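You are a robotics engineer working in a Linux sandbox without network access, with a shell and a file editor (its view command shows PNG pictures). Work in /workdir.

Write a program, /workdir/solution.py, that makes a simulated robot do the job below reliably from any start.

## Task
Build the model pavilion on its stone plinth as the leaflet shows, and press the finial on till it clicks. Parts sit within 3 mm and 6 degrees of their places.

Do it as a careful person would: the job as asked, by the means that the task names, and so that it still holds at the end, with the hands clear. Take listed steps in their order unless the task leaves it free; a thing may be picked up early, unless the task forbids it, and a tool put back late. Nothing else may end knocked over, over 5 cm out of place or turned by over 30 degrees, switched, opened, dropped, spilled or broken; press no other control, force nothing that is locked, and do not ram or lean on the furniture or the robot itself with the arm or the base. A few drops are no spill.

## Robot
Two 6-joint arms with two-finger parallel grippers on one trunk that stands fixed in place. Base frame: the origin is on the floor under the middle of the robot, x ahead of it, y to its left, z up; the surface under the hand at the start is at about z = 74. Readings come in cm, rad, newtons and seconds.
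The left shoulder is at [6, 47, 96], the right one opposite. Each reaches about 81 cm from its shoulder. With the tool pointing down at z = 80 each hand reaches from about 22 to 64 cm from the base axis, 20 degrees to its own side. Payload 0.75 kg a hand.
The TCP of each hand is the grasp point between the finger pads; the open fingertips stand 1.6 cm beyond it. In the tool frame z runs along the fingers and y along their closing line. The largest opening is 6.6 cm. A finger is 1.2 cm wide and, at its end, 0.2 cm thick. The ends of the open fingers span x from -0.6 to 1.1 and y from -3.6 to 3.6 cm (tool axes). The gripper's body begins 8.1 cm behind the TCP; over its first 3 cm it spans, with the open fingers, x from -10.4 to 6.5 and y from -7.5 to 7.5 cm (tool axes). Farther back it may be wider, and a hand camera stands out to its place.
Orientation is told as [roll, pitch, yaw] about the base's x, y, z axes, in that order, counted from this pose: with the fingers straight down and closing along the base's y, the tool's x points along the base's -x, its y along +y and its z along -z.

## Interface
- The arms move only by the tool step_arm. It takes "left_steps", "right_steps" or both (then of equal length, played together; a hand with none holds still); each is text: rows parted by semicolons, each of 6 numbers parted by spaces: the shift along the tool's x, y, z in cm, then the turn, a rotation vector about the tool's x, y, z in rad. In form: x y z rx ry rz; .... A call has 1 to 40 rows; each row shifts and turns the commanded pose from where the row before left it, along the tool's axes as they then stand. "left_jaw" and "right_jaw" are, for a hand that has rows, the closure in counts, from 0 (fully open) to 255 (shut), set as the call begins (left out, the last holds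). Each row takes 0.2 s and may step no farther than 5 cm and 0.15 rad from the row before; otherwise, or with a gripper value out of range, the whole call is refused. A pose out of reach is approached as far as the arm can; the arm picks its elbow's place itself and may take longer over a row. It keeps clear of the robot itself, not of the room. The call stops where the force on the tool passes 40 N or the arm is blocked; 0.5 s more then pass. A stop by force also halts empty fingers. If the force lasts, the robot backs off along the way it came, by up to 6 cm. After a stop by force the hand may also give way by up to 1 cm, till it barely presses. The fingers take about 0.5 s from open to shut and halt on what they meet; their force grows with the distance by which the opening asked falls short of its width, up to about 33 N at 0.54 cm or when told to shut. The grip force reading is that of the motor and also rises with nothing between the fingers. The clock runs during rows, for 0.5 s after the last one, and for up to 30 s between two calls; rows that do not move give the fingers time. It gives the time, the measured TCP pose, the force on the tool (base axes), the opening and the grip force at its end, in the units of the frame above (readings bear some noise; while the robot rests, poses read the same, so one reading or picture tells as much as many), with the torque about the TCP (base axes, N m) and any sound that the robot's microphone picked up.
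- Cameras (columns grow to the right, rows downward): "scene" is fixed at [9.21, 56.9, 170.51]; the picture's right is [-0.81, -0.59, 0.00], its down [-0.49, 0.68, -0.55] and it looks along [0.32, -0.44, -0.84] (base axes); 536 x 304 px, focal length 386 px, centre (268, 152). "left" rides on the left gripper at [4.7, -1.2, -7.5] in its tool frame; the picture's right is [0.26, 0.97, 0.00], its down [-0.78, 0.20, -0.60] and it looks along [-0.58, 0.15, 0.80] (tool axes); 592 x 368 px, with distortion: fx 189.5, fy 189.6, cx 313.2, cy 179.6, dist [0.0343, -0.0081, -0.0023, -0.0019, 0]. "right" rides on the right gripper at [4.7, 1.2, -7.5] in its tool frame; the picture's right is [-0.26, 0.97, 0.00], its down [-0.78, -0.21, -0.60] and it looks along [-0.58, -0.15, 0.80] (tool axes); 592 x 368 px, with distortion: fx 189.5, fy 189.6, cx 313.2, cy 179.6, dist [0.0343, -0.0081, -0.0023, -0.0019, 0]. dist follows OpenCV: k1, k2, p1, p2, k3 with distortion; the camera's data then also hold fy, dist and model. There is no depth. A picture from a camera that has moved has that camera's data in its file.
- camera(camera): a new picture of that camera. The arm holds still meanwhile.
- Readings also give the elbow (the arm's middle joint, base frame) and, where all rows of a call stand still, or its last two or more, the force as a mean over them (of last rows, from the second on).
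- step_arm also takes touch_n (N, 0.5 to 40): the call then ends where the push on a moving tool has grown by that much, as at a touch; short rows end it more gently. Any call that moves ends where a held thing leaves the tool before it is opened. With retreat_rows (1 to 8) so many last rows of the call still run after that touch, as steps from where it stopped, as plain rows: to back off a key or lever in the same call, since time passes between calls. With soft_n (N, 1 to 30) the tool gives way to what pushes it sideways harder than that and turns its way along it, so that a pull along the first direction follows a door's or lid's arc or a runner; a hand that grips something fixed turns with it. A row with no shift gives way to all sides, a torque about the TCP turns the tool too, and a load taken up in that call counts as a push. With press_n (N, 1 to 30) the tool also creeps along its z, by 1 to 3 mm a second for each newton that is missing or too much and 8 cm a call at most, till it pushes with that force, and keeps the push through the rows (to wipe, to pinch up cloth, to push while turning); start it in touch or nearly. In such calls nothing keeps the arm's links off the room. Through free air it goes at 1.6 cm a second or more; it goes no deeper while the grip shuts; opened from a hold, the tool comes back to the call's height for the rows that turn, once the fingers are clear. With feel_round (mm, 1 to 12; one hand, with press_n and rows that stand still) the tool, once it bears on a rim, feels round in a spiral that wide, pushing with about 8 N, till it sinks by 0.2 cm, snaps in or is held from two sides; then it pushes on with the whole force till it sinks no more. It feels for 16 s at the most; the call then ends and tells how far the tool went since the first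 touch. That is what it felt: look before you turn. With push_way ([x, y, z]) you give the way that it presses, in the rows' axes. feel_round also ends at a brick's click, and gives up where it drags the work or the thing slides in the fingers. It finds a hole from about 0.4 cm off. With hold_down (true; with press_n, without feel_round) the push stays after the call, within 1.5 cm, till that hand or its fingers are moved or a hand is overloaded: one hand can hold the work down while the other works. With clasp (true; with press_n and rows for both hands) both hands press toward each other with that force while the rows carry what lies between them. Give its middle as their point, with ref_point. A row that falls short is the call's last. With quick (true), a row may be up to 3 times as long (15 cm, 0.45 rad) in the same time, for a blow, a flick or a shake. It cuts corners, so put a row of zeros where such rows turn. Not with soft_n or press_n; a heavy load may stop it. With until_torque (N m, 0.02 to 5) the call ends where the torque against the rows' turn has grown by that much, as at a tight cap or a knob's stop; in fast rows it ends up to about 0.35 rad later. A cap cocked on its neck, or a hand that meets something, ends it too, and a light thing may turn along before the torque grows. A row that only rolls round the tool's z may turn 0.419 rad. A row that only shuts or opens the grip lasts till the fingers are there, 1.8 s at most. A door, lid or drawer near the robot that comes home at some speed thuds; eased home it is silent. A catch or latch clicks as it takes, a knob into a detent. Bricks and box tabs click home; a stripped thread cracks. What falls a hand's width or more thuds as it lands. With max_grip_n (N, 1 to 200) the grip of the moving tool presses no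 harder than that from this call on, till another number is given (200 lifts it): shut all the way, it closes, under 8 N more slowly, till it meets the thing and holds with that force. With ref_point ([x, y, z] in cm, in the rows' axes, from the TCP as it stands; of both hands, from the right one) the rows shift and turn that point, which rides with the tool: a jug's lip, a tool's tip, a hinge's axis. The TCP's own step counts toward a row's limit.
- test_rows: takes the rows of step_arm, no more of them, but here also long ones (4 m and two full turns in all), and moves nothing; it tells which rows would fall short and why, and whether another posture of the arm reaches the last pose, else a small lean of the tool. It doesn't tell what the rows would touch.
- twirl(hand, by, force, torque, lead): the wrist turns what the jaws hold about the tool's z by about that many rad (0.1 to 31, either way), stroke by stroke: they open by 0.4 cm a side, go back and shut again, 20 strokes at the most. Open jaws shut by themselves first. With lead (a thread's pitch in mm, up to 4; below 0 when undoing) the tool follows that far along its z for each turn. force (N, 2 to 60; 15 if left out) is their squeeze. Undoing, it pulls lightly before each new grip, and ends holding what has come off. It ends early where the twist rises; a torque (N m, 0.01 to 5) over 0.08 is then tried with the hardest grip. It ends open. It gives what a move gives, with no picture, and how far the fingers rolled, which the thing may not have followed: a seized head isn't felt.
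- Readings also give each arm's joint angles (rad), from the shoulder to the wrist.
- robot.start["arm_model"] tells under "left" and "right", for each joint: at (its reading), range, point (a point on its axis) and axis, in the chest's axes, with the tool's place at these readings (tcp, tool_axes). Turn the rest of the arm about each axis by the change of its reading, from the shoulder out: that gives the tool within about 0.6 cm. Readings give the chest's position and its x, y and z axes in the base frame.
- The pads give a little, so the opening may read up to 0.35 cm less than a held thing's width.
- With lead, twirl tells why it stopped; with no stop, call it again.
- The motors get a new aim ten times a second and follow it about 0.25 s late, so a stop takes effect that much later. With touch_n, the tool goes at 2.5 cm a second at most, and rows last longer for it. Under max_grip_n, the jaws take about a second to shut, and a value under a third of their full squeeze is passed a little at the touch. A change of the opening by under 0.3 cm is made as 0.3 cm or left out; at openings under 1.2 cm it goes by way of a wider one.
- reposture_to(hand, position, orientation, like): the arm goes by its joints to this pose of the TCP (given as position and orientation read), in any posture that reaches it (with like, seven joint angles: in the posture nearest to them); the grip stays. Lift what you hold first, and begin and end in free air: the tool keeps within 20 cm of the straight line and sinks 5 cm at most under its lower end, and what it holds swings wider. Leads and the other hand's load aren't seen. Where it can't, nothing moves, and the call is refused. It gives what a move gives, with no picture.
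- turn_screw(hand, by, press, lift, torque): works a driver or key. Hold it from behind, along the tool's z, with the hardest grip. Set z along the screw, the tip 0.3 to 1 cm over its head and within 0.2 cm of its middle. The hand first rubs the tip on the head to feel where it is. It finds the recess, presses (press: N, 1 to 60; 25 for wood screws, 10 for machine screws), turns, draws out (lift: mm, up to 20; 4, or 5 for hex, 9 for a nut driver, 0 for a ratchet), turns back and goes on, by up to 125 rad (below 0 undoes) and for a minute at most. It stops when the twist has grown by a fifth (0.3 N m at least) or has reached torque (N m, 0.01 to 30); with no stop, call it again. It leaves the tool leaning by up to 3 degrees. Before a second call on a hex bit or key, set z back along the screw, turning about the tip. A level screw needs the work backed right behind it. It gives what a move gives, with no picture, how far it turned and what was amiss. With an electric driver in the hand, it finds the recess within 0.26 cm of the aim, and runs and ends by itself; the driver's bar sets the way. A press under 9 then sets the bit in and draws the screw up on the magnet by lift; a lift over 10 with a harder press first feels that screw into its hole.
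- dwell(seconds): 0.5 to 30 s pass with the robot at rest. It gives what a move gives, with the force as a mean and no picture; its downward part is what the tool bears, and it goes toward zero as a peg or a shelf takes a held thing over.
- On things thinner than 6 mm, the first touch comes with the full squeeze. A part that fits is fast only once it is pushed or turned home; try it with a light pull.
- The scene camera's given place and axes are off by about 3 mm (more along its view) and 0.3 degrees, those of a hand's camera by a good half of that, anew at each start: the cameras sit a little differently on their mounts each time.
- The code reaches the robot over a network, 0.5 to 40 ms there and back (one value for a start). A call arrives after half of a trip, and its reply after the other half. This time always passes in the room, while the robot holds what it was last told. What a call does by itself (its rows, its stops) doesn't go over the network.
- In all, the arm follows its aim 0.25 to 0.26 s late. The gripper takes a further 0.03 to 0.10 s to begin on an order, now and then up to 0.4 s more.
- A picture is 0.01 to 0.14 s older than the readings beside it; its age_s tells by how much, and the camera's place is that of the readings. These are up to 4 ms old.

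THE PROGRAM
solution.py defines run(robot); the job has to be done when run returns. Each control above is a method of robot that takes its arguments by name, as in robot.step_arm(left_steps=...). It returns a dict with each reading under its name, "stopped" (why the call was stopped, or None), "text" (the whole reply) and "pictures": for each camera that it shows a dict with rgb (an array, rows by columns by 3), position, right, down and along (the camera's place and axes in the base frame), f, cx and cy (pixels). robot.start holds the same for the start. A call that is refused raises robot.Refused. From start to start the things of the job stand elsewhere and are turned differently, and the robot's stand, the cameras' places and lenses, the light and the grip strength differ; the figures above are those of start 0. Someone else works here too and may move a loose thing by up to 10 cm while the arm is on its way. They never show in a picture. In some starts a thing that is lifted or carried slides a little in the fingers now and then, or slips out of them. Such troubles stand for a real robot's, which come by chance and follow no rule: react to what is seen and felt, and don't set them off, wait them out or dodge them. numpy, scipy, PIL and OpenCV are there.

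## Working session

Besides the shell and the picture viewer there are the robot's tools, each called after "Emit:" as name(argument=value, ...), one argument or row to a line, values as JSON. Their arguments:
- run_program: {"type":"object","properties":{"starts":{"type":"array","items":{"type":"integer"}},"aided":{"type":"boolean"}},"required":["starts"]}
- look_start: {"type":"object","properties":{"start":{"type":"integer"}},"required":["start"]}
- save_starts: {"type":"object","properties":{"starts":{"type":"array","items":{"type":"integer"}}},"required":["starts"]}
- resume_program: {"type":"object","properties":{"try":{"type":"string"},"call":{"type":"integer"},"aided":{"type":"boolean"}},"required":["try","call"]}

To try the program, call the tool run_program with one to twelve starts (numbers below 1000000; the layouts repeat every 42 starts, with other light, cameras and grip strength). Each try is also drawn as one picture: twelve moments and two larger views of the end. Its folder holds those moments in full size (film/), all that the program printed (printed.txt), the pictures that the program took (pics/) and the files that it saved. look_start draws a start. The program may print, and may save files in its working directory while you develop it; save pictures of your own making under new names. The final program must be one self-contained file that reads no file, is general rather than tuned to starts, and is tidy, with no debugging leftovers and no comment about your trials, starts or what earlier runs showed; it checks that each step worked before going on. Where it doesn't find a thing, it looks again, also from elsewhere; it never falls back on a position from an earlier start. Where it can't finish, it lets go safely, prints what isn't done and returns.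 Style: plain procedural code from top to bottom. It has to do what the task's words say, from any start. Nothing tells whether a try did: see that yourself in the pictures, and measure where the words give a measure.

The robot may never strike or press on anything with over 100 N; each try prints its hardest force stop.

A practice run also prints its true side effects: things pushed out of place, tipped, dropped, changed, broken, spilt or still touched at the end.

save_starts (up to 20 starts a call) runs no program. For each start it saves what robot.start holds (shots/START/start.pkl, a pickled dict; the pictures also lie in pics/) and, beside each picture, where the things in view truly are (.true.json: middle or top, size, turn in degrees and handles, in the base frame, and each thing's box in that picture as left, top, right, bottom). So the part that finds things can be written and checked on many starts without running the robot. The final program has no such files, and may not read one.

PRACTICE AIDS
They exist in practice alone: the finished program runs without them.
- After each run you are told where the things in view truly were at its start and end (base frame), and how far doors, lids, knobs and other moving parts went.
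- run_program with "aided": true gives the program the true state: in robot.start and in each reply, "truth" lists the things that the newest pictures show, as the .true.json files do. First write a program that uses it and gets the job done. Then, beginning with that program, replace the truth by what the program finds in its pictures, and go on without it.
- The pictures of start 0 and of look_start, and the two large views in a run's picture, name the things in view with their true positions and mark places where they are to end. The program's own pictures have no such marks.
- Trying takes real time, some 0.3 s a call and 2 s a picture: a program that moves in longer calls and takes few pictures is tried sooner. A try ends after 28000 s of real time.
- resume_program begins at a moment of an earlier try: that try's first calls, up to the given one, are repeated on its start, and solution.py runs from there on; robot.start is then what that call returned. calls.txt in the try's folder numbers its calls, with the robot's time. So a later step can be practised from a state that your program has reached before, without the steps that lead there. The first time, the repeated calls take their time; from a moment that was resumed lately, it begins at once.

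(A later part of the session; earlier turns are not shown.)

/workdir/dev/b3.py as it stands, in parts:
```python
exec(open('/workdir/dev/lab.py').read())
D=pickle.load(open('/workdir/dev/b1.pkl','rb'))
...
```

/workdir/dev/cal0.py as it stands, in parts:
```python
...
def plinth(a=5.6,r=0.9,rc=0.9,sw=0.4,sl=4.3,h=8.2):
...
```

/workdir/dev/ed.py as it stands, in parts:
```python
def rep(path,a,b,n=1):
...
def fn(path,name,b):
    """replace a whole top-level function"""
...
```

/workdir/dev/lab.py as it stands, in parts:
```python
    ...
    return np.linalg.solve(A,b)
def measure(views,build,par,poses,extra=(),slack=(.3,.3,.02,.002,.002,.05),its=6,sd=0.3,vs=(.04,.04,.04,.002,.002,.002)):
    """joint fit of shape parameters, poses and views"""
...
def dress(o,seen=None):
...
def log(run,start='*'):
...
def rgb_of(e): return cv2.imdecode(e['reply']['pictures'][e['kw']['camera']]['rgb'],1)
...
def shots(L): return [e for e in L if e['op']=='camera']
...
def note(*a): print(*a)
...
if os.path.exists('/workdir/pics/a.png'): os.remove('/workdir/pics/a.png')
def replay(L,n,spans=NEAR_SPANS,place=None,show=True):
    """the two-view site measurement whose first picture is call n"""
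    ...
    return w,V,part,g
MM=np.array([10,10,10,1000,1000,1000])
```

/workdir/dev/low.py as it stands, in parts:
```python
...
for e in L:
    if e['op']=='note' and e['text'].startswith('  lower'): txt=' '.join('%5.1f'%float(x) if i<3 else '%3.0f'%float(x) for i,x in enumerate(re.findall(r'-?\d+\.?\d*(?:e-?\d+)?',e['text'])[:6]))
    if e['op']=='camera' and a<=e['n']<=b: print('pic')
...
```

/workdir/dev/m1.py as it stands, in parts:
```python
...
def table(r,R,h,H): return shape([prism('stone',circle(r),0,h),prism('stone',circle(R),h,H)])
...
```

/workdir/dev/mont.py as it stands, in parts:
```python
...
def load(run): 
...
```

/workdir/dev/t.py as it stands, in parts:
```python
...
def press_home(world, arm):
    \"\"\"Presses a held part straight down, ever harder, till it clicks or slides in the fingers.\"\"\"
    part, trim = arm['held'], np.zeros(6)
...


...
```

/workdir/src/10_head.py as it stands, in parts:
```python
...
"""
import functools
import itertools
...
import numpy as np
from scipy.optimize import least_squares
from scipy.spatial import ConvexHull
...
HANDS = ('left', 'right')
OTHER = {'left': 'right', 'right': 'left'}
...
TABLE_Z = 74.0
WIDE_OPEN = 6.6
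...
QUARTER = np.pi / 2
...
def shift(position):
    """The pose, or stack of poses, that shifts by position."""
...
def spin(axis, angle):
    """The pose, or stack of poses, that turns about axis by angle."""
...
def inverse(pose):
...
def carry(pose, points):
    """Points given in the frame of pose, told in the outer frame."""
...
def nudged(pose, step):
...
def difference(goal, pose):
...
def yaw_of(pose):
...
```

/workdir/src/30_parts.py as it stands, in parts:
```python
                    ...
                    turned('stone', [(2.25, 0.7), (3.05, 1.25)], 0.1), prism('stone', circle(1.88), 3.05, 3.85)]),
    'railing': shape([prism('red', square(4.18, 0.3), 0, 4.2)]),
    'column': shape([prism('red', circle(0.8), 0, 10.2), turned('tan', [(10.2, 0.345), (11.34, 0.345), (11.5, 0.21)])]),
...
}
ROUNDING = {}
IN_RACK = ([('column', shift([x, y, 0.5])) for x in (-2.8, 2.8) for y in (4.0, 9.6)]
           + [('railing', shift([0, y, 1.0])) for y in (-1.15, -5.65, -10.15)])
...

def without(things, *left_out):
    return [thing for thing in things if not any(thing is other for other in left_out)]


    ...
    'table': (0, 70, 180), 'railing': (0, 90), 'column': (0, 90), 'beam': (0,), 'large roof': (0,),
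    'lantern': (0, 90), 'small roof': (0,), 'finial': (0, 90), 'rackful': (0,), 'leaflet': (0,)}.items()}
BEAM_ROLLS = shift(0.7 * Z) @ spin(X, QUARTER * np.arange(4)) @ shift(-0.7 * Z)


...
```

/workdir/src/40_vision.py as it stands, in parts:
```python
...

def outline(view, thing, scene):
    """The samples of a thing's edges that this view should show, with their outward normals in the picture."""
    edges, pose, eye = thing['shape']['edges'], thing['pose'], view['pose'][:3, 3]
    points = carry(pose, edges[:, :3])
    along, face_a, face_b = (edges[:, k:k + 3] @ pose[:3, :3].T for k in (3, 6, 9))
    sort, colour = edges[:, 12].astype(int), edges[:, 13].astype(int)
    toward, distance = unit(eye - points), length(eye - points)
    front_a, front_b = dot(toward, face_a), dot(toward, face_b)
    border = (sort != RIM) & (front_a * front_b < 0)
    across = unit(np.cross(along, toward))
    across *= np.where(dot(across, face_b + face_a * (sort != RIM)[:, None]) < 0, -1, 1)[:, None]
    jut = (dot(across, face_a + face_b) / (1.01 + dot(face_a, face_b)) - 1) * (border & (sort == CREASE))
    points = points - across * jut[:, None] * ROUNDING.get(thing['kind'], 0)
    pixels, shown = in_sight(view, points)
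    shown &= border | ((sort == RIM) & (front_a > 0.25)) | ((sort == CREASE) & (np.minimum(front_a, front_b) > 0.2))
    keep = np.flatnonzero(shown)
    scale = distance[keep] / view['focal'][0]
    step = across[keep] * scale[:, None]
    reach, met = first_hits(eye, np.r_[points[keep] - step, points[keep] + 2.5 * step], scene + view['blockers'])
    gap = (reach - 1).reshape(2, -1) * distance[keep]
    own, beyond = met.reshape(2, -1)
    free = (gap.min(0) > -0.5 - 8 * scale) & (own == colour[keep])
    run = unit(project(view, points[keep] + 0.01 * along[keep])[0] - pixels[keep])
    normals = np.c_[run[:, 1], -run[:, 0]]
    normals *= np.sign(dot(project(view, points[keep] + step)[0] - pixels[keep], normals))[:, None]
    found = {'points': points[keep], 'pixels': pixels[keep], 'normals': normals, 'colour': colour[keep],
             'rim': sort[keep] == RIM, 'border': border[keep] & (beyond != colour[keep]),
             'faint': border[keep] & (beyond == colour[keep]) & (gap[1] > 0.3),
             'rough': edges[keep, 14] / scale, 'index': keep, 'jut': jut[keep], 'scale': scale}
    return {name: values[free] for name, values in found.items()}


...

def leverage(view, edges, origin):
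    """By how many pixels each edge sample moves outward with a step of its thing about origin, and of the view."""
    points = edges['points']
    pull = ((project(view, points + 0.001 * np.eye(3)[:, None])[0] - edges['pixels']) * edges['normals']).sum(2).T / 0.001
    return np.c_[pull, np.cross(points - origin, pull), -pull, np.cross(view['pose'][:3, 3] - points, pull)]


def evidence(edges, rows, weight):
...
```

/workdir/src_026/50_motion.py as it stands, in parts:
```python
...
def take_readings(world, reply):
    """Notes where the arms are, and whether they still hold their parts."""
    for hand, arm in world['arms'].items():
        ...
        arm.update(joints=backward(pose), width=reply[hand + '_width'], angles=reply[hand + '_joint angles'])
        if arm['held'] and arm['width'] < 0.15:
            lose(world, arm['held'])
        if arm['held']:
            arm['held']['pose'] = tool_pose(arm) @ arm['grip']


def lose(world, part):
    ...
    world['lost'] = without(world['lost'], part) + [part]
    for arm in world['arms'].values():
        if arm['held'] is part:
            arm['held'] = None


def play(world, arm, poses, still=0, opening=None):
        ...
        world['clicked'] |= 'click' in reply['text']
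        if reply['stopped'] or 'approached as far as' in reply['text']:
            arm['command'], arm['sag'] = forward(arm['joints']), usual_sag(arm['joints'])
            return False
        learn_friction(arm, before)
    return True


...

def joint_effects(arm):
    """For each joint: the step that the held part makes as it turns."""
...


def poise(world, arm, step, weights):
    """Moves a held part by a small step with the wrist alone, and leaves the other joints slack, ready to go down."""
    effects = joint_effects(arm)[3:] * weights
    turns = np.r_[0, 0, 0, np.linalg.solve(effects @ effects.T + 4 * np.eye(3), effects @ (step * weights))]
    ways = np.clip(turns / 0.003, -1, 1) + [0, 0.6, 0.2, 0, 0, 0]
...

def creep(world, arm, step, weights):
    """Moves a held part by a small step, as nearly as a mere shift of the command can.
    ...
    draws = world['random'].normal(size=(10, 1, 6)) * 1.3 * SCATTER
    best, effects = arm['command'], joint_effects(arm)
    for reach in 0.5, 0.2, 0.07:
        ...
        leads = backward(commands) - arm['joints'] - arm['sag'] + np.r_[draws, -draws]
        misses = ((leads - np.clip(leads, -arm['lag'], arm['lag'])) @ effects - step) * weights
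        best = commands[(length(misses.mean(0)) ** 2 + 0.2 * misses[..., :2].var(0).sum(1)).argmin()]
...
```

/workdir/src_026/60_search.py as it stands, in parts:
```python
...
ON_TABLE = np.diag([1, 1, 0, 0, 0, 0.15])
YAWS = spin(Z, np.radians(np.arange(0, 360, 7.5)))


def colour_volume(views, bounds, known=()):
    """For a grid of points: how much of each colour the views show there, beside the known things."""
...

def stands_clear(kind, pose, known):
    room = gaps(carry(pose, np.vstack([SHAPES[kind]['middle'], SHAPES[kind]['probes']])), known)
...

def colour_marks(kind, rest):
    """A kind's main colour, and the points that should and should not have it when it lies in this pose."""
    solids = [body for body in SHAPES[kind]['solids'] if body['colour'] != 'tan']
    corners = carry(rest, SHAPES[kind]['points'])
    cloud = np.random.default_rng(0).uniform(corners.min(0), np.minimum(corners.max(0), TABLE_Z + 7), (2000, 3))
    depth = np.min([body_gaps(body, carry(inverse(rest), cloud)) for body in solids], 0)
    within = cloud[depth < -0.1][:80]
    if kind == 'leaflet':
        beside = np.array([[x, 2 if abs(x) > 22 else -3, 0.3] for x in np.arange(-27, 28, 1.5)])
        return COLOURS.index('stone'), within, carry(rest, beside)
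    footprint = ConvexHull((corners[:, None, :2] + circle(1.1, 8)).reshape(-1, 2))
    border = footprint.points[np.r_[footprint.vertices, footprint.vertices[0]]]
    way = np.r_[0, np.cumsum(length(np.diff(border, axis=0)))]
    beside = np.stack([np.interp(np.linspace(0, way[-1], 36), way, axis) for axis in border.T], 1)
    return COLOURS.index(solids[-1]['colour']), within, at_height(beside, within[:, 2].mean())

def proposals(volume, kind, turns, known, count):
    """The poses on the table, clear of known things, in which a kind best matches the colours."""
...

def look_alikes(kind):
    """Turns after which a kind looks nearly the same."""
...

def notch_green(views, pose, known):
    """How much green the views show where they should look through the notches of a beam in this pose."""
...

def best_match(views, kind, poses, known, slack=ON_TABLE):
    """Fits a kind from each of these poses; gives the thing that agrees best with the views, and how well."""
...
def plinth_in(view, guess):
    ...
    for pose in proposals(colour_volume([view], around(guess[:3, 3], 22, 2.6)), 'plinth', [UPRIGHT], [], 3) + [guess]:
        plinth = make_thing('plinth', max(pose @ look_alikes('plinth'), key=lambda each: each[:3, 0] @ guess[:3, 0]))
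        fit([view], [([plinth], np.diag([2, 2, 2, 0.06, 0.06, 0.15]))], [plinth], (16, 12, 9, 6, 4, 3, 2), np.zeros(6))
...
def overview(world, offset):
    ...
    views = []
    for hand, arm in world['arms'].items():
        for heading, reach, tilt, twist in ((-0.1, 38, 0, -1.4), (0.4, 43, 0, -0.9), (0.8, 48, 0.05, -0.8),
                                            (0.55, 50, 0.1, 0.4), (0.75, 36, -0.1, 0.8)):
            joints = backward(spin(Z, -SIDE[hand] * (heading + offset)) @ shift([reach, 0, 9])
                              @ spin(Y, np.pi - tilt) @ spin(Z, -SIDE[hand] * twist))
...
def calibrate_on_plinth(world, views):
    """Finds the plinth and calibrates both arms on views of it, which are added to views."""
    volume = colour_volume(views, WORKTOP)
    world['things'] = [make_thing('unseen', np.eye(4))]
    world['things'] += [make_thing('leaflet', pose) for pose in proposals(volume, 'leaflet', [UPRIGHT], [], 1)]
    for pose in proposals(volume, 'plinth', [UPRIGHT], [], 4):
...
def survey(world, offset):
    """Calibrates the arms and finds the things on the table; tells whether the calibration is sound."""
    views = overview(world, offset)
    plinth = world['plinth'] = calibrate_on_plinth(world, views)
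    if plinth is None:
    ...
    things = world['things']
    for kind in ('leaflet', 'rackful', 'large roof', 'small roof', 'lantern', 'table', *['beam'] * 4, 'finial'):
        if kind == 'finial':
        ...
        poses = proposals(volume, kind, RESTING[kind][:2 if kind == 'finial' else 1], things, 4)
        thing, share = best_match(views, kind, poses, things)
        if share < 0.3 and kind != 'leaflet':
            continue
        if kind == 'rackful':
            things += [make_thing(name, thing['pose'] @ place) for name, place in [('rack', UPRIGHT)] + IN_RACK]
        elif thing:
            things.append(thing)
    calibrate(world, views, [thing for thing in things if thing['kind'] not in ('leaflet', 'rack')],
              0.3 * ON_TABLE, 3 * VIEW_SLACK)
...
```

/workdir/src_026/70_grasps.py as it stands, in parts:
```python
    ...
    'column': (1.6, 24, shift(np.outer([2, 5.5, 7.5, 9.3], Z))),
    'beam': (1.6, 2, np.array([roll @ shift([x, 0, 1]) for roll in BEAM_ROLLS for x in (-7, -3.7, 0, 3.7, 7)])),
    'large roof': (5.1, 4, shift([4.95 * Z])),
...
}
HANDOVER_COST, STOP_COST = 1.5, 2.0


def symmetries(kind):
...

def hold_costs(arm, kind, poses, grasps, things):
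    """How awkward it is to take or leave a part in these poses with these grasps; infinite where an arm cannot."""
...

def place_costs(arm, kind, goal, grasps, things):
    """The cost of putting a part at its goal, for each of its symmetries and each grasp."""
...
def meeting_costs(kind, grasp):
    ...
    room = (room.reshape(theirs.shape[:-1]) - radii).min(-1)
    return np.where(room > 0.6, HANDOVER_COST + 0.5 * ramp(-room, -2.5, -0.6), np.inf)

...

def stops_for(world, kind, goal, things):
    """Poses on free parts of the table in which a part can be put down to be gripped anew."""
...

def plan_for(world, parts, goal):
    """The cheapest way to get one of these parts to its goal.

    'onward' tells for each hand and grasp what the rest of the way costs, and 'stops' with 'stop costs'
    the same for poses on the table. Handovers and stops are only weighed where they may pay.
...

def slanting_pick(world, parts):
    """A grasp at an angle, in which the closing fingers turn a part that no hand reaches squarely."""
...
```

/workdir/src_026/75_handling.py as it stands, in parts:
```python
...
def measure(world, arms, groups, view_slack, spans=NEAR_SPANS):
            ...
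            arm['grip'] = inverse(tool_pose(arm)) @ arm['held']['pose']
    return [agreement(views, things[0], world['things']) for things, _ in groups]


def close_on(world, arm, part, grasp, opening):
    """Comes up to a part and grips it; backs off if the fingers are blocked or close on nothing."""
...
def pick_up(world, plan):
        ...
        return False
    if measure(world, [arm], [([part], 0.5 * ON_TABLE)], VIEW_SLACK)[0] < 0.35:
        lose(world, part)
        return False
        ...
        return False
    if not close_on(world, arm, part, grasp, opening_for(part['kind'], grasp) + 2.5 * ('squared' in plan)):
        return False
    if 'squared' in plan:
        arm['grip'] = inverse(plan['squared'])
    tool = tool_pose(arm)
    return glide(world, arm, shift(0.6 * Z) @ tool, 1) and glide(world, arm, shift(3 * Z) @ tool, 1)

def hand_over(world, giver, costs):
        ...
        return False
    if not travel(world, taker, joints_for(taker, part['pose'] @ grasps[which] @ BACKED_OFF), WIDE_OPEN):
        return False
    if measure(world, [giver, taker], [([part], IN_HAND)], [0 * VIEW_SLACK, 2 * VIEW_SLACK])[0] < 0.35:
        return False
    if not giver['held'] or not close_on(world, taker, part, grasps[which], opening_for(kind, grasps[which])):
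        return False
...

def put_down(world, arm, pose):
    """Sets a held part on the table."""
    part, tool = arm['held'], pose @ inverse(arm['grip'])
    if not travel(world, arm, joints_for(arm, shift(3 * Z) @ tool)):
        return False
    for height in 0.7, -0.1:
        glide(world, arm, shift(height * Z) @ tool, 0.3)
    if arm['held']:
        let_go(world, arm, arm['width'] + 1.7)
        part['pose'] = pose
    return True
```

View /workdir/pics/a.png

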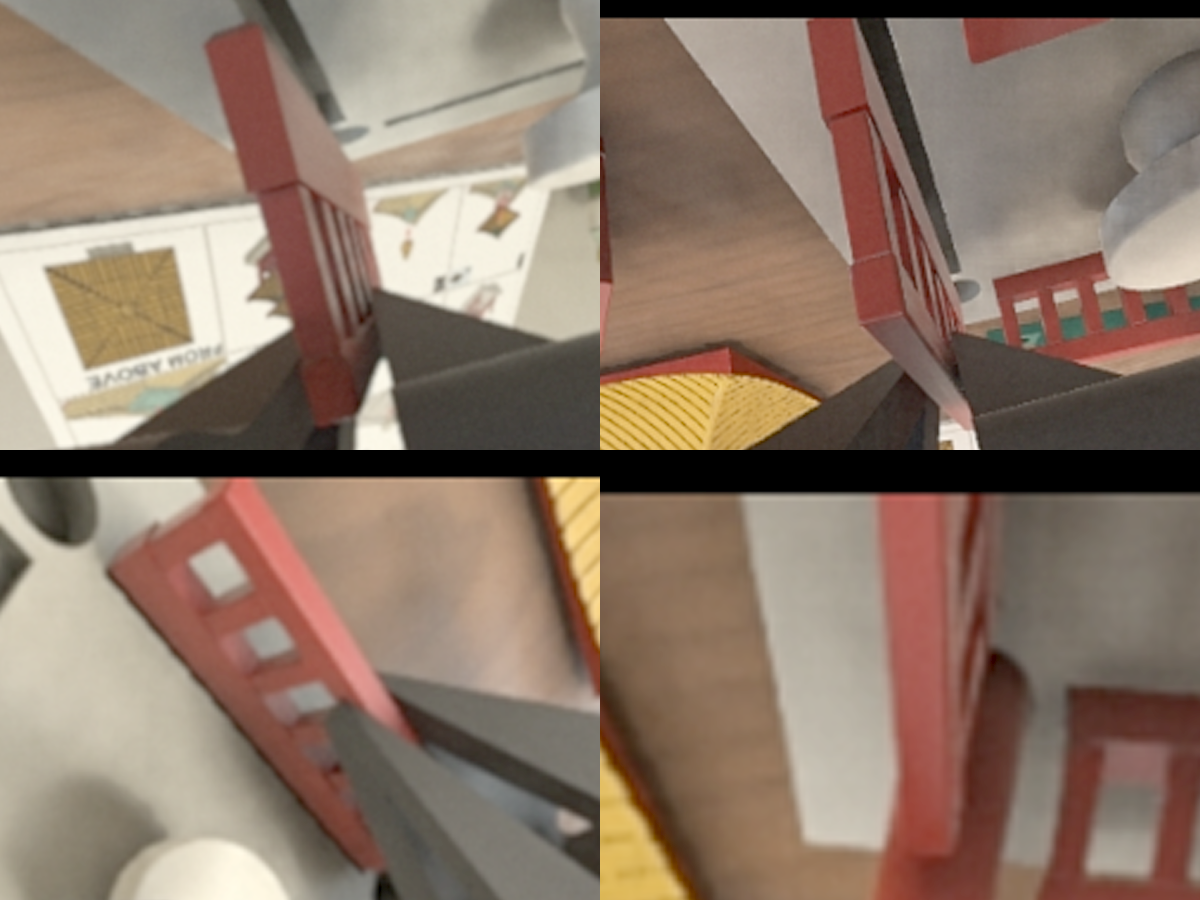

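```bash
cd /workdir && python3 - <<'E'
exec(open('dev/lab.py').read())
for f in sorted(glob.glob('runs/0[12]*/log.pkl')):
    try: L=pickle.load(open(f,'rb'))
    except Exception as x: continue
    if not isinstance(L,list) or not L or not isinstance(L[0],dict) or 'op' not in L[0]: continue
    R=[e for e in L if 'reply' in e and 'left_width' in e['reply']]
    for i,e in enumerate(R):
        if 'left the tool' in str(e['reply'].get('stopped')):
            h='left' if 'left_steps' in e['kw'] else 'right'
            print(f,e['reply']['stopped'])
            for x in R[i-5:i+1]: print('  ',x['n'],x['op'],x['reply']['time_s'],x['reply'][h+'_position'],x['reply'][h+'_width'])
s=pickle.load(open(glob.glob('shots/*/start.pkl')[0],'rb'))
m=s['arm_model']['right']; print([j['range'] for j in m['joints']] if 'joints' in m else str(m)[:600])
E
grep -h -i "sound\|heard\|thud" runs/02*/calls.txt | head -3; head -3 runs/026_start0/calls.txt; sed -n '940,944p' runs/026_start0/calls.txt | cut -c1-150
```

```text
runs/021_start14/log.pkl stopped in row 6 (left hand): the held thing left the tool; the commanded pose is now the measured one
   73 step_arm 161.8 [61.74, 19.83, 78.44] 5.41
   74 step_arm 163.7 [61.75, 19.74, 78.42] 3.64
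   75 step_arm 164.7 [61.54, 19.74, 78.58] 3.64
   76 step_arm 166.4 [61.62, 19.74, 81.41] 3.64
   77 reposture_to 167.6 [61.62, 19.74, 81.41] 3.64
   78 step_arm 169.8 [54.07, 7.42, 83.01] 0.0
runs/022_start14/log.pkl stopped in row 5 (left hand): the held thing left the tool; the commanded pose is now the measured one
   72 step_arm 163.4 [59.74, 18.44, 80.52] 5.41
   73 step_arm 165.2 [60.86, 18.93, 78.11] 5.41
   74 step_arm 166.1 [61.13, 18.96, 78.39] 5.41
   75 step_arm 168.0 [61.13, 18.91, 78.41] 3.64
   76 step_arm 168.9 [61.01, 19.05, 78.51] 3.64
   77 step_arm 170.9 [60.98, 19.0, 81.17] 0.0
{'at': [0.97389, 0.59865, 0.0, 1.04091, 0.0007, 1.52646, 0.96656], 'range': [[-3.05433, 3.05433], [-1.81514, 1.22173], [0.0, 0.0], [0.03491, 3.10669], [-3.05433, 3.05433], [-1.8326, 2.19911], [-3.05433, 3.05433]], 'point': [[6.0, -47.0, -4.81], [6.0, -47.0, 0.0], [6.0, -47.0, 0.0], [18.27, -28.95, 21.43], [29.48, -12.45, 20.05], [35.09, -4.19, 19.36], [34.94, -4.4, 8.89]], 'axis': [[0.0, 0.0, 1.0], [-0.8271, 0.5621, 0.0], [0.0, 0.0, 0.0], [-0.8271, 0.5621, 0.0], [0.5608, 0.8251, -0.0689], [-0.827, 0.5621, 0.0008], [-0.0145, -0.0199, -0.9997]], 'slides': [False, False, False, False, False, Fals
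1 1.1 s reposture_to
2 5.2 s step_arm
3 6.1 s reposture_to
940 1121.5 s step_arm
941 1121.5 s camera
942 1121.6 s camera
943 1123.3 s reposture_to
944 1127.4 s step_arm
```

```bash
cd /workdir/dev && python3 - <<'E'
from ed import *
rep(30,"ROUNDING = {}\n","")
rep(30,"""    'railing': shape([prism('red', square(4.18, 0.3), 0, 4.2)]),""",
"""    'railing': shape([prism('red', square(4.18, 0.3), 0, 1.5), prism('red', square(4.15, 0.24), 1.5, 3.5),
                      prism('red', square(4.18, 0.3), 3.5, 4.2)]),""")
rep(30,'''def without(things, *left_out):
    return [thing for thing in things if not any(thing is other for other in left_out)]
''','''def among(thing, things):
    return any(thing is other for other in things)


def without(things, *left_out):
    return [thing for thing in things if not among(thing, left_out)]
''')
fn(40,'outline','''
def outline(view, thing, scene):
    """The samples of a thing's edges that this view should show, with their outward normals in the picture."""
    edges, pose, eye = thing['shape']['edges'], thing['pose'], view['pose'][:3, 3]
    points = carry(pose, edges[:, :3])
    along, face_a, face_b = (edges[:, k:k + 3] @ pose[:3, :3].T for k in (3, 6, 9))
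    sort, colour = edges[:, 12].astype(int), edges[:, 13].astype(int)
    toward, distance = unit(eye - points), length(eye - points)
    front_a, front_b = dot(toward, face_a), dot(toward, face_b)
    border = (sort != RIM) & (front_a * front_b < 0)
    glossy = (sort == CREASE) & (np.maximum(front_a, front_b) < 0.3)
    pixels, shown = in_sight(view, points)
    shown &= border | ((sort == RIM) & (front_a > 0.25)) | ((sort == CREASE) & (np.minimum(front_a, front_b) > 0.2))
    keep = np.flatnonzero(shown)
    scale = distance[keep] / view['focal'][0]
    outward = np.where((sort == RIM)[:, None], face_b, face_a + face_b)[keep]
    across = unit(np.cross(along[keep], toward[keep]))
    step = across * np.where(dot(across, outward) < 0, -scale, scale)[:, None]
    reach, met = first_hits(eye, np.r_[points[keep] - step, points[keep] + 2.5 * step], scene + view['blockers'])
    gap = (reach - 1).reshape(2, -1) * distance[keep]
    own, beyond = met.reshape(2, -1)
    free = (gap.min(0) > -0.5 - 8 * scale) & (own == colour[keep])
    run = unit(project(view, points[keep] + 0.01 * along[keep])[0] - pixels[keep])
    normals = np.c_[run[:, 1], -run[:, 0]]
    normals *= np.sign(dot(project(view, points[keep] + step)[0] - pixels[keep], normals))[:, None]
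    found = {'points': points[keep], 'pixels': pixels[keep], 'normals': normals, 'colour': colour[keep],
             'rim': sort[keep] == RIM, 'border': border[keep] & (beyond != colour[keep]),
             'faint': border[keep] & (beyond == colour[keep]) & (gap[1] > 0.3),
             'rough': (edges[keep, 14] + 0.1 * glossy[keep]) / scale, 'index': keep}
    return {name: values[free] for name, values in found.items()}
''')
fn(40,'leverage','''
def leverage(view, edges, origin):
    """By how many pixels each edge sample moves outward with a step of its thing about origin, and of the view."""
    points = edges['points']
    pull = dot(project(view, points + 0.001 * np.eye(3)[:, None])[0] - edges['pixels'], edges['normals']).T / 0.001
    return np.c_[pull, np.cross(points - origin, pull), -pull, np.cross(view['pose'][:3, 3] - points, pull)]
''')
fn(40,'fit','''
def slack_at(slack, offset):
    """The same slack, told for a point that lies at offset."""
    return np.r_[slack[:3] + np.cross(slack[3:].T, offset).T, slack[3:]]


def freedom(thing, groups, point):
    """How the step of a thing about point follows from the steps of all groups, in units of their slack."""
    return np.hstack([slack_at(slack, point - members[0]['pose'][:3, 3]) if among(thing, members) else 0 * slack
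                      for members, slack in groups])


def members_of(groups):
    return list({id(thing): thing for members, _ in groups for thing in members}.values())


def fit(views, groups, scene, spans, view_slack, start=0.0):
    """Moves rigid groups of things, and the views, till the things' edges lie on those in the pictures.

    A group is (things, slack): slack is a 6 x 6 matrix whose columns are the steps by which the group
    may be off, about the origin of its first thing. view_slack tells the same of each camera as six figures.
    The search begins at the steps in start. Gives the information matrix of all steps, in units of
    their slack; a span of 0 only foretells it.
    """
    things = members_of(groups)
    groups = groups + [([view], np.diag(row)) for view, row in zip(views, np.broadcast_to(view_slack, (len(views), 6)))]
    first = [mover['pose'] for mover in things + views]
    freedoms = [freedom(mover, groups, pose[:3, 3]) for mover, pose in zip(things + views, first)]

    def move(steps):
        for mover, pose, free in zip(things + views, first, freedoms):
            mover['pose'] = nudged(pose, free @ steps)
        return steps

    total = move(np.zeros(6 * len(groups)) + start)
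    for span in spans:
        blocks = []
        for (v, view), (t, thing) in itertools.product(enumerate(views, len(things)), enumerate(things)):
            edges = outline(view, thing, scene)
            offsets, sound = match_edges(view, edges, span)
            if sound.any():
                free = np.r_[freedoms[t], freedoms[v]]
                index = np.flatnonzero(free.any(0))
                blocks.append((edges, np.c_[leverage(view, edges, thing['pose'][:3, 3]) @ free[:, index], offsets],
                               sound / ((0.15 + 0.15 * (span or 2)) ** 2 + edges['rough'] ** 2), np.r_[index, -1]))
        step = np.zeros(len(total))
        for softness in (6, 3, 2, 1.5, 1.5) if span else (1,):
            normal = np.zeros((len(total) + 1,) * 2)
            for edges, rows, weight, index in blocks:
                miss = rows @ np.r_[step, -1][index]
                normal[np.ix_(index, index)] += evidence(edges, rows, weight / (1 + weight * (miss / softness) ** 2) ** 2)
            step = np.linalg.solve(normal[:-1, :-1] + np.eye(len(total)), normal[:-1, -1] - total)
        total = move(total + step)
    return normal[:-1, :-1]
''')
fn(40,'agreement','''
def tally(views, things, scene):
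    """How many samples of these things' borders and rims the views show where they should be, and of how many."""
    good = count = 0
    for view, thing in itertools.product(views, things):
        edges = outline(view, thing, scene)
        offsets, sound = match_edges(view, edges, 3)
        telling = edges['border'] + edges['rim'] + 0.3 * edges['faint']
        good += telling @ (sound & (np.abs(offsets) < 1 + edges['rough']))
        count += telling.sum()
    return good, count


def agreement(views, thing, scene, least=12):
    """The share of a thing's outline, of least samples or more, that the views show where it should be."""
    good, count = tally(views, [thing], scene)
    return good / max(count, least)
''')
s=open('/workdir/src/75_handling.py').read()
i=s.index('def close_on')
open('/workdir/src/75_handling.py','w').write('''# ---------------------------------------------------------------- measuring from close by

IN_HAND = np.diag([0.4, 0.15, 0.4, 0.035, 0.1, 0.035])
LYING = np.diag([0.5, 0.5, 0.04, 0.015, 0.015, 0.075])
SEATED = np.diag([0.05, 0.05, 0.02, 0.006, 0.006, 0.01])
SWAYING = np.diag([0.15, 0.15, 0.02, 0, 0, 0.015])
NEAR_SPANS = (14, 10, 7, 4, 3, 2, 2)


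def on_site(world, site):
    """The plinth or the rack, and then the parts that sit on it."""
    return sorted((thing for thing in world['things'] if thing.get('site') == site), key=lambda thing: thing['place'][2, 3])


def site_groups(world, site):
    """Takes all parts of a site to be right in their places, and tells in what groups they may be off."""
    base, *parts = on_site(world, site)
    for part in parts:
        part['pose'] = base['pose'] @ part['place']
    aloft = [part for part in parts if part['place'][2, 3] > 10]
    return [([base] + parts, 0.25 * ON_TABLE)] + [(aloft, SWAYING)] * bool(aloft) + [([part], SEATED) for part in parts]


def in_hand(arm):
    """A held part as a group: it may slide and turn between the pads."""
    tool, part = tool_pose(arm), arm['held']
    return [part], slack_at(np.kron(np.eye(2), tool[:3, :3]) @ IN_HAND, part['pose'][:3, 3] - carry(tool, PAD[None])[0])


def measure(world, arms, groups, view_slack):
    """Fits things to new views, and the arms' poses with them; what agrees badly is tried from other starts.

    Tells how well the first group agrees with all views, and how well the others do with each view.
    """
    for arm in arms:
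        arm['drift'] = np.eye(4)
        if arm['held']:
            arm['held']['pose'] = tool_pose(arm) @ arm['grip']
    views, scene = [look(world, arm) for arm in arms], world['things']
    part, *others = members_of(groups)
    movers = views + [part] + others
    first = best = [mover['pose'] for mover in movers]
    shares, scatter = np.full(1 + len(views), -1.0), np.zeros((len(groups) + len(views), 6))
    for trial in range(14):
        fit(views, groups, scene, NEAR_SPANS, view_slack, world['random'].normal(0, scatter).ravel())
        good, count = np.transpose([tally([view], others, scene) for view in views])
        found = np.r_[agreement(views, part, scene), (good + 5) / (count + 5)]
        if found.sum() > shares.sum() + 0.04:
            shares, best = found, [mover['pose'] for mover in movers]
        if shares.min() > 0.75 - 0.03 * trial:
            break
        scatter[np.r_[0, -len(views):0]] = (shares < 0.75)[:, None] * (0.7 + 0.15 * trial)
        for mover, pose in zip(movers, first):
            mover['pose'] = pose
    for mover, pose in zip(movers, best):
        mover['pose'] = pose
    for arm, view, pose in zip(arms, views, first):
        arm['drift'] = view['pose'] @ inverse(pose)
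        if arm['held']:
            arm['grip'] = inverse(tool_pose(arm)) @ arm['held']['pose']
    return shares


# ---------------------------------------------------------------- handling

'''+s[i:])
E
cd /workdir && python3 - <<'E'
s=open('dev/lab.py').read()
s=s.replace('def measure(views,build','def fit_shape(views,build')
s=s[:s.index('def replay(')]+'''
MM=np.array([10,10,10,1000,1000,1000])
def upgrade(w):
    rack=[t for t in w['things'] if t['kind']=='rack']
    for t in w['things']:
        if 'site' in t: continue
        if 'place' in t: t['site']='plinth'
        elif t['kind']=='rack': t.update(site='rack',place=UPRIGHT)
        elif rack and not among(t,[a['held'] for a in w['arms'].values()]):
            for k,p in IN_RACK:
                if k==t['kind'] and length((rack[0]['pose']@p-t['pose'])[:3,3])<1: t.update(site='rack',place=p)
    return w
def replayed(L,n,count=2):
    """the world before the measurement whose first picture is call n, with a robot that gives its pictures"""
    S=[e for e in shots(L) if e['n']>=n][:count]; w=upgrade(dress(pickle.loads(pickle.dumps(S[-1]['world']))))
    P={e['kw']['camera']:dict(e['reply']['pictures'][e['kw']['camera']],rgb=rgb_of(e)) for e in S}
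    class R:
        def camera(s,camera): return {'pictures':P}
    w['robot']=R(); return w,[w['arms'][e['kw']['camera']] for e in S]
'''
open('dev/lab.py','w').write(s)
E
cat > dev/b4.py <<'E'
exec(open('/workdir/dev/lab.py').read())
np.set_printoptions(precision=1)
import re
for st in map(int,sys.argv[1:]):
    L=log(26,st)
    for e in L:
        if e['op']=='note' and e['text'].startswith('  height') and (float(e['text'].split()[1])<.35 or (st==0 and e['n'] in(1097,1138))):
            n=e['n']-1; w,arms=replayed(L,n); part=arms[0]['held']
            place=[x for x in L if x['op']=='snap' and x['name']=='seat' and x['n']<=n][-1]['state'][1][1]
            t=time.time(); p0=w['plinth']['pose']; sh=measure(w,arms,[in_hand(arms[0])]+site_groups(w,'plinth'),4*VIEW_SLACK)
            old=np.array([float(x) for x in re.findall(r'-?\d+\.?\d*(?:e-?\d+)?',e['text'])[1:7]])
            print(st,n,part['kind'][:6],'%.2f %.2f %.2f'%tuple(sh),'old',old[[0,1,2,5]],'new',(difference(w['plinth']['pose']@place,part['pose'])*MM)[[0,1,2,5]],'pl',(difference(w['plinth']['pose'],p0)*MM)[[0,1,5]],'%.1fs'%(time.time()-t))
E
python3 dev/b4.py 0 5 11 > /tmp/a.txt & python3 dev/b4.py 37 6 > /tmp/b.txt; wait; cat /tmp/a.txt /tmp/b.txt | tr -s ' '
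```

```text
Traceback (most recent call last):
  File "/workdir/dev/b4.py", line 10, in <module>
    t=time.time(); p0=w['plinth']['pose']; sh=measure(w,arms,[in_hand(arms[0])]+site_groups(w,'plinth'),4*VIEW_SLACK)
                                                                                ~~~~~~~~~~~^^^^^^^^^^^^
TypeError: site_groups() missing 1 required positional argument: 'place'
Traceback (most recent call last):
  File "/workdir/dev/b4.py", line 10, in <module>
    t=time.time(); p0=w['plinth']['pose']; sh=measure(w,arms,[in_hand(arms[0])]+site_groups(w,'plinth'),4*VIEW_SLACK)
                                                                                ~~~~~~~~~~~^^^^^^^^^^^^
TypeError: site_groups() missing 1 required positional argument: 'place'
```

```bash
cd /workdir && cat > src/80_steps.py <<'E'
# ---------------------------------------------------------------- seating a part

def slots(kind, support, places, depth, reach, *leeways, clear=0.0, inset=0.0):
    """The places on the plinth that one of the leaflet's steps fills.

    A part goes depth into its support, is free of it at the height clear, and its fit reaches out by reach.
    A leeway tells by how much it may miss along x, along y and in turn as it passes the rim. A part with
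    two leeways goes in one end after the other, each aimed inset toward the middle.
    """
    return [{'kind': kind, 'support': support, 'place': place, 'depth': depth, 'clear': max(clear, depth),
             'reach': reach, 'leeways': np.array(leeways), 'inset': inset} for place in places]


STEPS = [
    slots('table', 'plinth', shift([1.6 * Z]), 0.8, 0, (0.055, 0.055, 9)),
    slots('railing', 'plinth', spin(Z, QUARTER * np.array([0, 1, 3])) @ shift([0, BAY, 1.6]), 0.8, 4.2,
          (0.12, 0.04, 0.03), (0.1, 0.15, 0.06), inset=0.1),
    slots('column', 'plinth', shift(at_height(CORNERS, 1.0)), 1.4, 0, (0.045, 0.045, 9)),
    slots('beam', 'column', shift([[0, y, 11.2] for y in (-BAY, BAY)]), 1.3, BAY, (0.1, 0.1, 0.018)),
    slots('beam', 'beam', shift([[x, 0, 12.6] for x in (-BAY, BAY)]) @ spin(Z, QUARTER) @ OVERTURNED, 0.7, BAY,
          (0.06, 0.06, 0.03), (0.06, 0.06, 0.04), clear=1.4),
    slots('large roof', 'beam', shift([11.9 * Z]), 0.7, 4.6, (0.07, 0.07, 0.015)),
    slots('lantern', 'large roof', shift([16.3 * Z]), 0.8, 2.1, (0.045, 0.045, 0.02)),
    slots('small roof', 'lantern', shift([19.4 * Z]), 0.7, 1.7, (0.05, 0.05, 0.025)),
    slots('finial', 'small roof', shift([23.9 * Z]), 0.9, 0, (0.06, 0.06, 9)),
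]
DIP = 0.052


def supports_of(world, slot, place):
    return [thing for thing in on_site(world, 'plinth')
            if thing['kind'] == slot['support'] and length(thing['place'][:2, 3] - place[:2, 3]) < 9]


def goal_of(world, slot, point=np.zeros(3)):
    """The pose that a point of a part has in its slot, going by where the tops of its supports have been seen."""
    base, place = world['plinth']['pose'], slot['place'] @ shift(point)
    meant, seen = [], []
    for thing in supports_of(world, slot, place):
        points = thing['shape']['points']
        top = points[points[:, 2] > points[:, 2].max() - 0.01]
        meant += list(carry(base @ thing['place'], top))
        seen += list(carry(thing['pose'], top))
    meant_middle, seen_middle = np.mean(meant, 0), np.mean(seen, 0)
    turn = np.angle(np.vdot((meant - meant_middle) @ [1, 1j, 0], (seen - seen_middle) @ [1, 1j, 0]))
    return shift(seen_middle) @ spin(Z, turn) @ shift(-meant_middle) @ base @ place


def height_over(world, slot, part):
    """How far the highest side of a part's fit stands over its slot; infinite where it is not over it."""
    goal = goal_of(world, slot)
    miss = min((difference(pose, goal) for pose in part['pose'] @ symmetries(part['kind'])), key=length)
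    tilt = abs(goal[:3, 1] @ miss[3:]) if part['kind'] in ('railing', 'beam') else length(miss[3:5])
    note('  height', abs(miss[2]) + tilt * slot['reach'], miss * [10, 10, 10, 1000, 1000, 1000]) if length(miss) < 3 else 0
    return abs(miss[2]) + tilt * slot['reach'] if length(miss[:2]) < 0.6 and length(miss[3:]) < 0.2 else np.inf


def entries(world, arm, slot):
    """The points of a held part that pass the rim one after the other, each with the pose that it heads for."""
    if len(slot['leeways']) == 1:
        return [(np.zeros(3), goal_of(world, slot))]
    pad, camera = carry(inverse(arm['grip']), np.array([PAD, CAMERA_MOUNT[arm['hand']][:3, 3]]))[:, 0]
    first, upright = np.sign(-pad if abs(pad) > 1.7 else camera + 1.5), slot['place'][2, 2] > 0
    ends = [(side, np.array([side * slot['reach'], 0, 0 if upright else slot['clear']])) for side in (first, -first)]
    return [(point, goal_of(world, slot, point - side * slot['inset'] * X) @ spin(Y, first * (DIP if upright else -DIP)))
            for side, point in ends]


def hovering(world, arm, slot, gap):
    """The tool's pose in which its part is ready to go into a slot, a gap short of meeting it."""
    point, goal = entries(world, arm, slot)[0]
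    return shift((slot['clear'] + gap) * Z) @ goal @ shift(-point) @ inverse(arm['grip'])


def watch(world, holder, slot):
    """Brings the free hand's camera to where it best shows a held part over its slot."""
    watcher, part = other_arm(world, holder), holder['held']
    groups = [in_hand(holder)] + site_groups(world, 'plinth')
    tool = goal_of(world, slot) @ inverse(holder['grip'])
    things = surroundings(world, watcher) + arm_things(holder, joints_for(holder, tool))
    things += hand_things(tool @ BACKED_OFF, WIDE_OPEN) + hand_things(shift(3 * Z) @ tool, holder['width'])
    own = view_from(world, holder, holder['joints'])
    postures = np.vstack([vantages(world, watcher, part['pose'][:3, 3], near, 1.4 * near, things)[:12]
                          for near in (11, 15, 21, 29)])[:32]
    rows = []
    for (point, goal), leeway in zip(entries(world, holder, slot), slot['leeways']):
        supports = [freedom(thing, groups, goal[:3, 3]) for thing in supports_of(world, slot, slot['place'] @ shift(point))]
        rows += list(weighing(goal, leeway, 0.5, 1).T @ (freedom(part, groups, goal[:3, 3]) - np.mean(supports, 0)))
    rows = np.pad(rows, ((0, 0), (0, 12)))

    def doubt(joints):
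        information = fit([dict(own), view_from(world, watcher, joints)], groups, world['things'], (0,), 4 * VIEW_SLACK)
        return np.trace(rows @ np.linalg.solve(information + np.eye(len(information)), rows.T))

    return any(travel(world, watcher, joints, WIDE_OPEN) for joints in sorted(postures, key=doubt)[:4])


def sight(world, group):
    """Measures a part and the pavilion with both hands' cameras; tells whether all were found."""
    shares = measure(world, list(world['arms'].values()), [group] + site_groups(world, 'plinth'), 4 * VIEW_SLACK)
    if shares[1:].max() < 0.35 and len(on_site(world, 'plinth')) == 1:
        lose(world, world['plinth'])
    return shares[0] > 0.3 and shares[1:].max() >= 0.35


def weighing(goal, leeway, height, tilt):
    """The matrix that weighs the six figures of a miss at goal: the less leeway, the more."""
    weights = [0.05 / leeway[0], 0.05 / leeway[1], height, tilt, tilt, 0.05 / leeway[2]]
    return np.kron(np.eye(2), spin(Z, yaw_of(goal))[:3, :3]) * weights


def lower(world, arm, point, goal, leeway, rim_height, floor):
    """Lowers a point of a held part in small steps to floor over its goal, and past the rim only while in line.

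    Tells whether it got down. What is learnt of the joints' friction while the part may touch is dropped.
    """
    free = {name: arm[name] for name in ('sag', 'lag', 'doubt')}
    miss = difference(goal, arm['held']['pose'] @ shift(point))
    waited = stalled = 0
    for count in range(40):
        over, off = -miss[2] - rim_height, miss @ weighing(goal, leeway, 0, 0)
        if -miss[2] < floor or stalled >= (3 if over < 0.15 else 6):
            break
        if over > 0.15 and not stalled:
            free = {name: arm[name] for name in free}
        allowed = 0.05 + 0.003 * waited
        descend = over < -0.15 or length(off) < allowed + 0.15 * max(over - 0.15, 0) + 0.04 * (over < 0.05)
        step = miss * [0.8, 0.8, 0, 0.5, 0.5, 0.8]
        if over < -0.15:
            creep(world, arm, point, 0.5 * step - np.r_[0.3 * Z, 0, 0, 0], np.eye(6)[:, :3])
        elif over > 0.1 and (abs(off[5]) > allowed or (count == 0 and over > 0.45) or (not descend and waited % 5 == 4)):
            descend = False
            poise(world, arm, point, step, weighing(goal, leeway, 0.1, 1))
        elif descend:
            creep(world, arm, point, step - np.r_[0.17 * Z, 0, 0, 0], weighing(goal, leeway, 1, 0))
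        else:
            step[2] = np.clip(0.25 - over, -0.17, 0.2)
            creep(world, arm, point, step, weighing(goal, leeway, 0.3 if over > 0.1 else 0.7, 0))
        note('  lower', miss @ weighing(goal, [0.005, 0.005, 5e-5], 10, 1000), descend, stalled)
        before, miss = miss, difference(goal, arm['held']['pose'] @ shift(point))
        waited += not descend
        stalled = stalled + 1 if descend and miss[2] - before[2] < 0.04 else 0
    arm.update(free)
    return -miss[2] < floor


def insert(world, arm, slot, scatter):
    """Lowers a held part into its slot as far as it goes, aimed off by some scatter, and eases off."""
    ways = entries(world, arm, slot)
    for (point, goal), leeway, floor in zip(ways, slot['leeways'], (slot['depth'] - 0.25, 0.06)[-len(ways):]):
        aside = shift(world['random'].normal(0, scatter, 3) * [1, 1, 0])
        if not lower(world, arm, point, aside @ goal, leeway, slot['depth'], floor):
            break
    play(world, arm, [forward(arm['joints'] + arm['sag'])])


def press_home(world, arm):
    """Presses a held part straight down, ever harder, till it clicks or slides in the fingers."""
    part, trim = arm['held'], np.zeros(6)
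    start = part['pose']
    for force in range(4, 38, 3):
        step = difference(start, part['pose'])
        note('  press', force, step * [10, 10, 10, 1000, 1000, 1000], world['clicked'])
        if world['clicked'] or step[2] > 1.2 or length(step[:2]) > 0.8:
            break
        effects = joint_effects(arm, np.zeros(3))
        turns, torques = np.linalg.solve(effects.T, step * [1, 1, 0, 1, 1, 1]), -force * effects[:, 2]
        trim += 0.5 * turns
        if not play(world, arm, [forward(arm['joints'] + arm['sag'] + turns + trim + torques / STIFFNESS)], 1):
            break
    load = backward(arm['command']) - arm['joints'] - arm['sag']
    play(world, arm, forward(arm['joints'] + arm['sag'] + np.outer(np.linspace(0.8, 0, 5), load)))


def seat(world, arm, slot, misses):
    """Tries a few times to put a held part into its slot; once it is in, lets go and looks how it sits."""
    part = arm['held']
    if not (travel(world, arm, joints_for(arm, hovering(world, arm, slot, 2.5))) and grip_unchanged(world, arm)):
        return
    for attempt in range(3):
        if not (glide(world, arm, hovering(world, arm, slot, 0.9), 0.3) and (attempt or watch(world, arm, slot))
                and sight(world, in_hand(arm))):
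            return
        if length(difference(hovering(world, arm, slot, 0.7), tool_pose(arm)) * [1, 1, 0.5, 12, 12, 5]) > 0.25:
            glide(world, arm, hovering(world, arm, slot, 0.7), 0.3)
        insert(world, arm, slot, min(0.015 * (attempt + misses), 0.06))
        if sight(world, in_hand(arm)) and height_over(world, slot, part) < 0.35 + 0.35 * slot['depth']:
            if part['kind'] == 'finial':
                press_home(world, arm)
            let_go(world, arm, arm['width'] + 1.7)
            if not (sight(world, ([part], 4 * SEATED + 0.1 * TUMBLED)) and height_over(world, slot, part) < 0.3):
                lose(world, part)
            return
        glide(world, arm, shift((slot['clear'] + 0.4) * Z) @ tool_pose(arm))


# ---------------------------------------------------------------- the job

ROUNDS = 16


def move_on(world, arm, slot, plan, misses):
    """Takes a held part one stage nearer its slot: into it, to the other hand, or to a stop on the table."""
    part, grasp = arm['held'], inverse(arm['grip'])
    kind, things = part['kind'], [ROOM] + without(world['things'], part)
    placing = place_costs(arm, kind, goal_of(world, slot), grasp[None], things, GRACE)[:, 0]
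    passing = meeting_costs(kind, grasp) + plan['onward'][OTHER[arm['hand']]]
    stops = (plan['stops'][:, None] @ symmetries(kind)).reshape(-1, 4, 4)
    stopping = hold_costs(arm, kind, stops, grasp, things, GRACE) + np.repeat(plan['stop costs'], PINCHES[kind][1])
    placing, passing, stopping = (costs + world['random'].uniform(0, 0.2 * misses, costs.shape)
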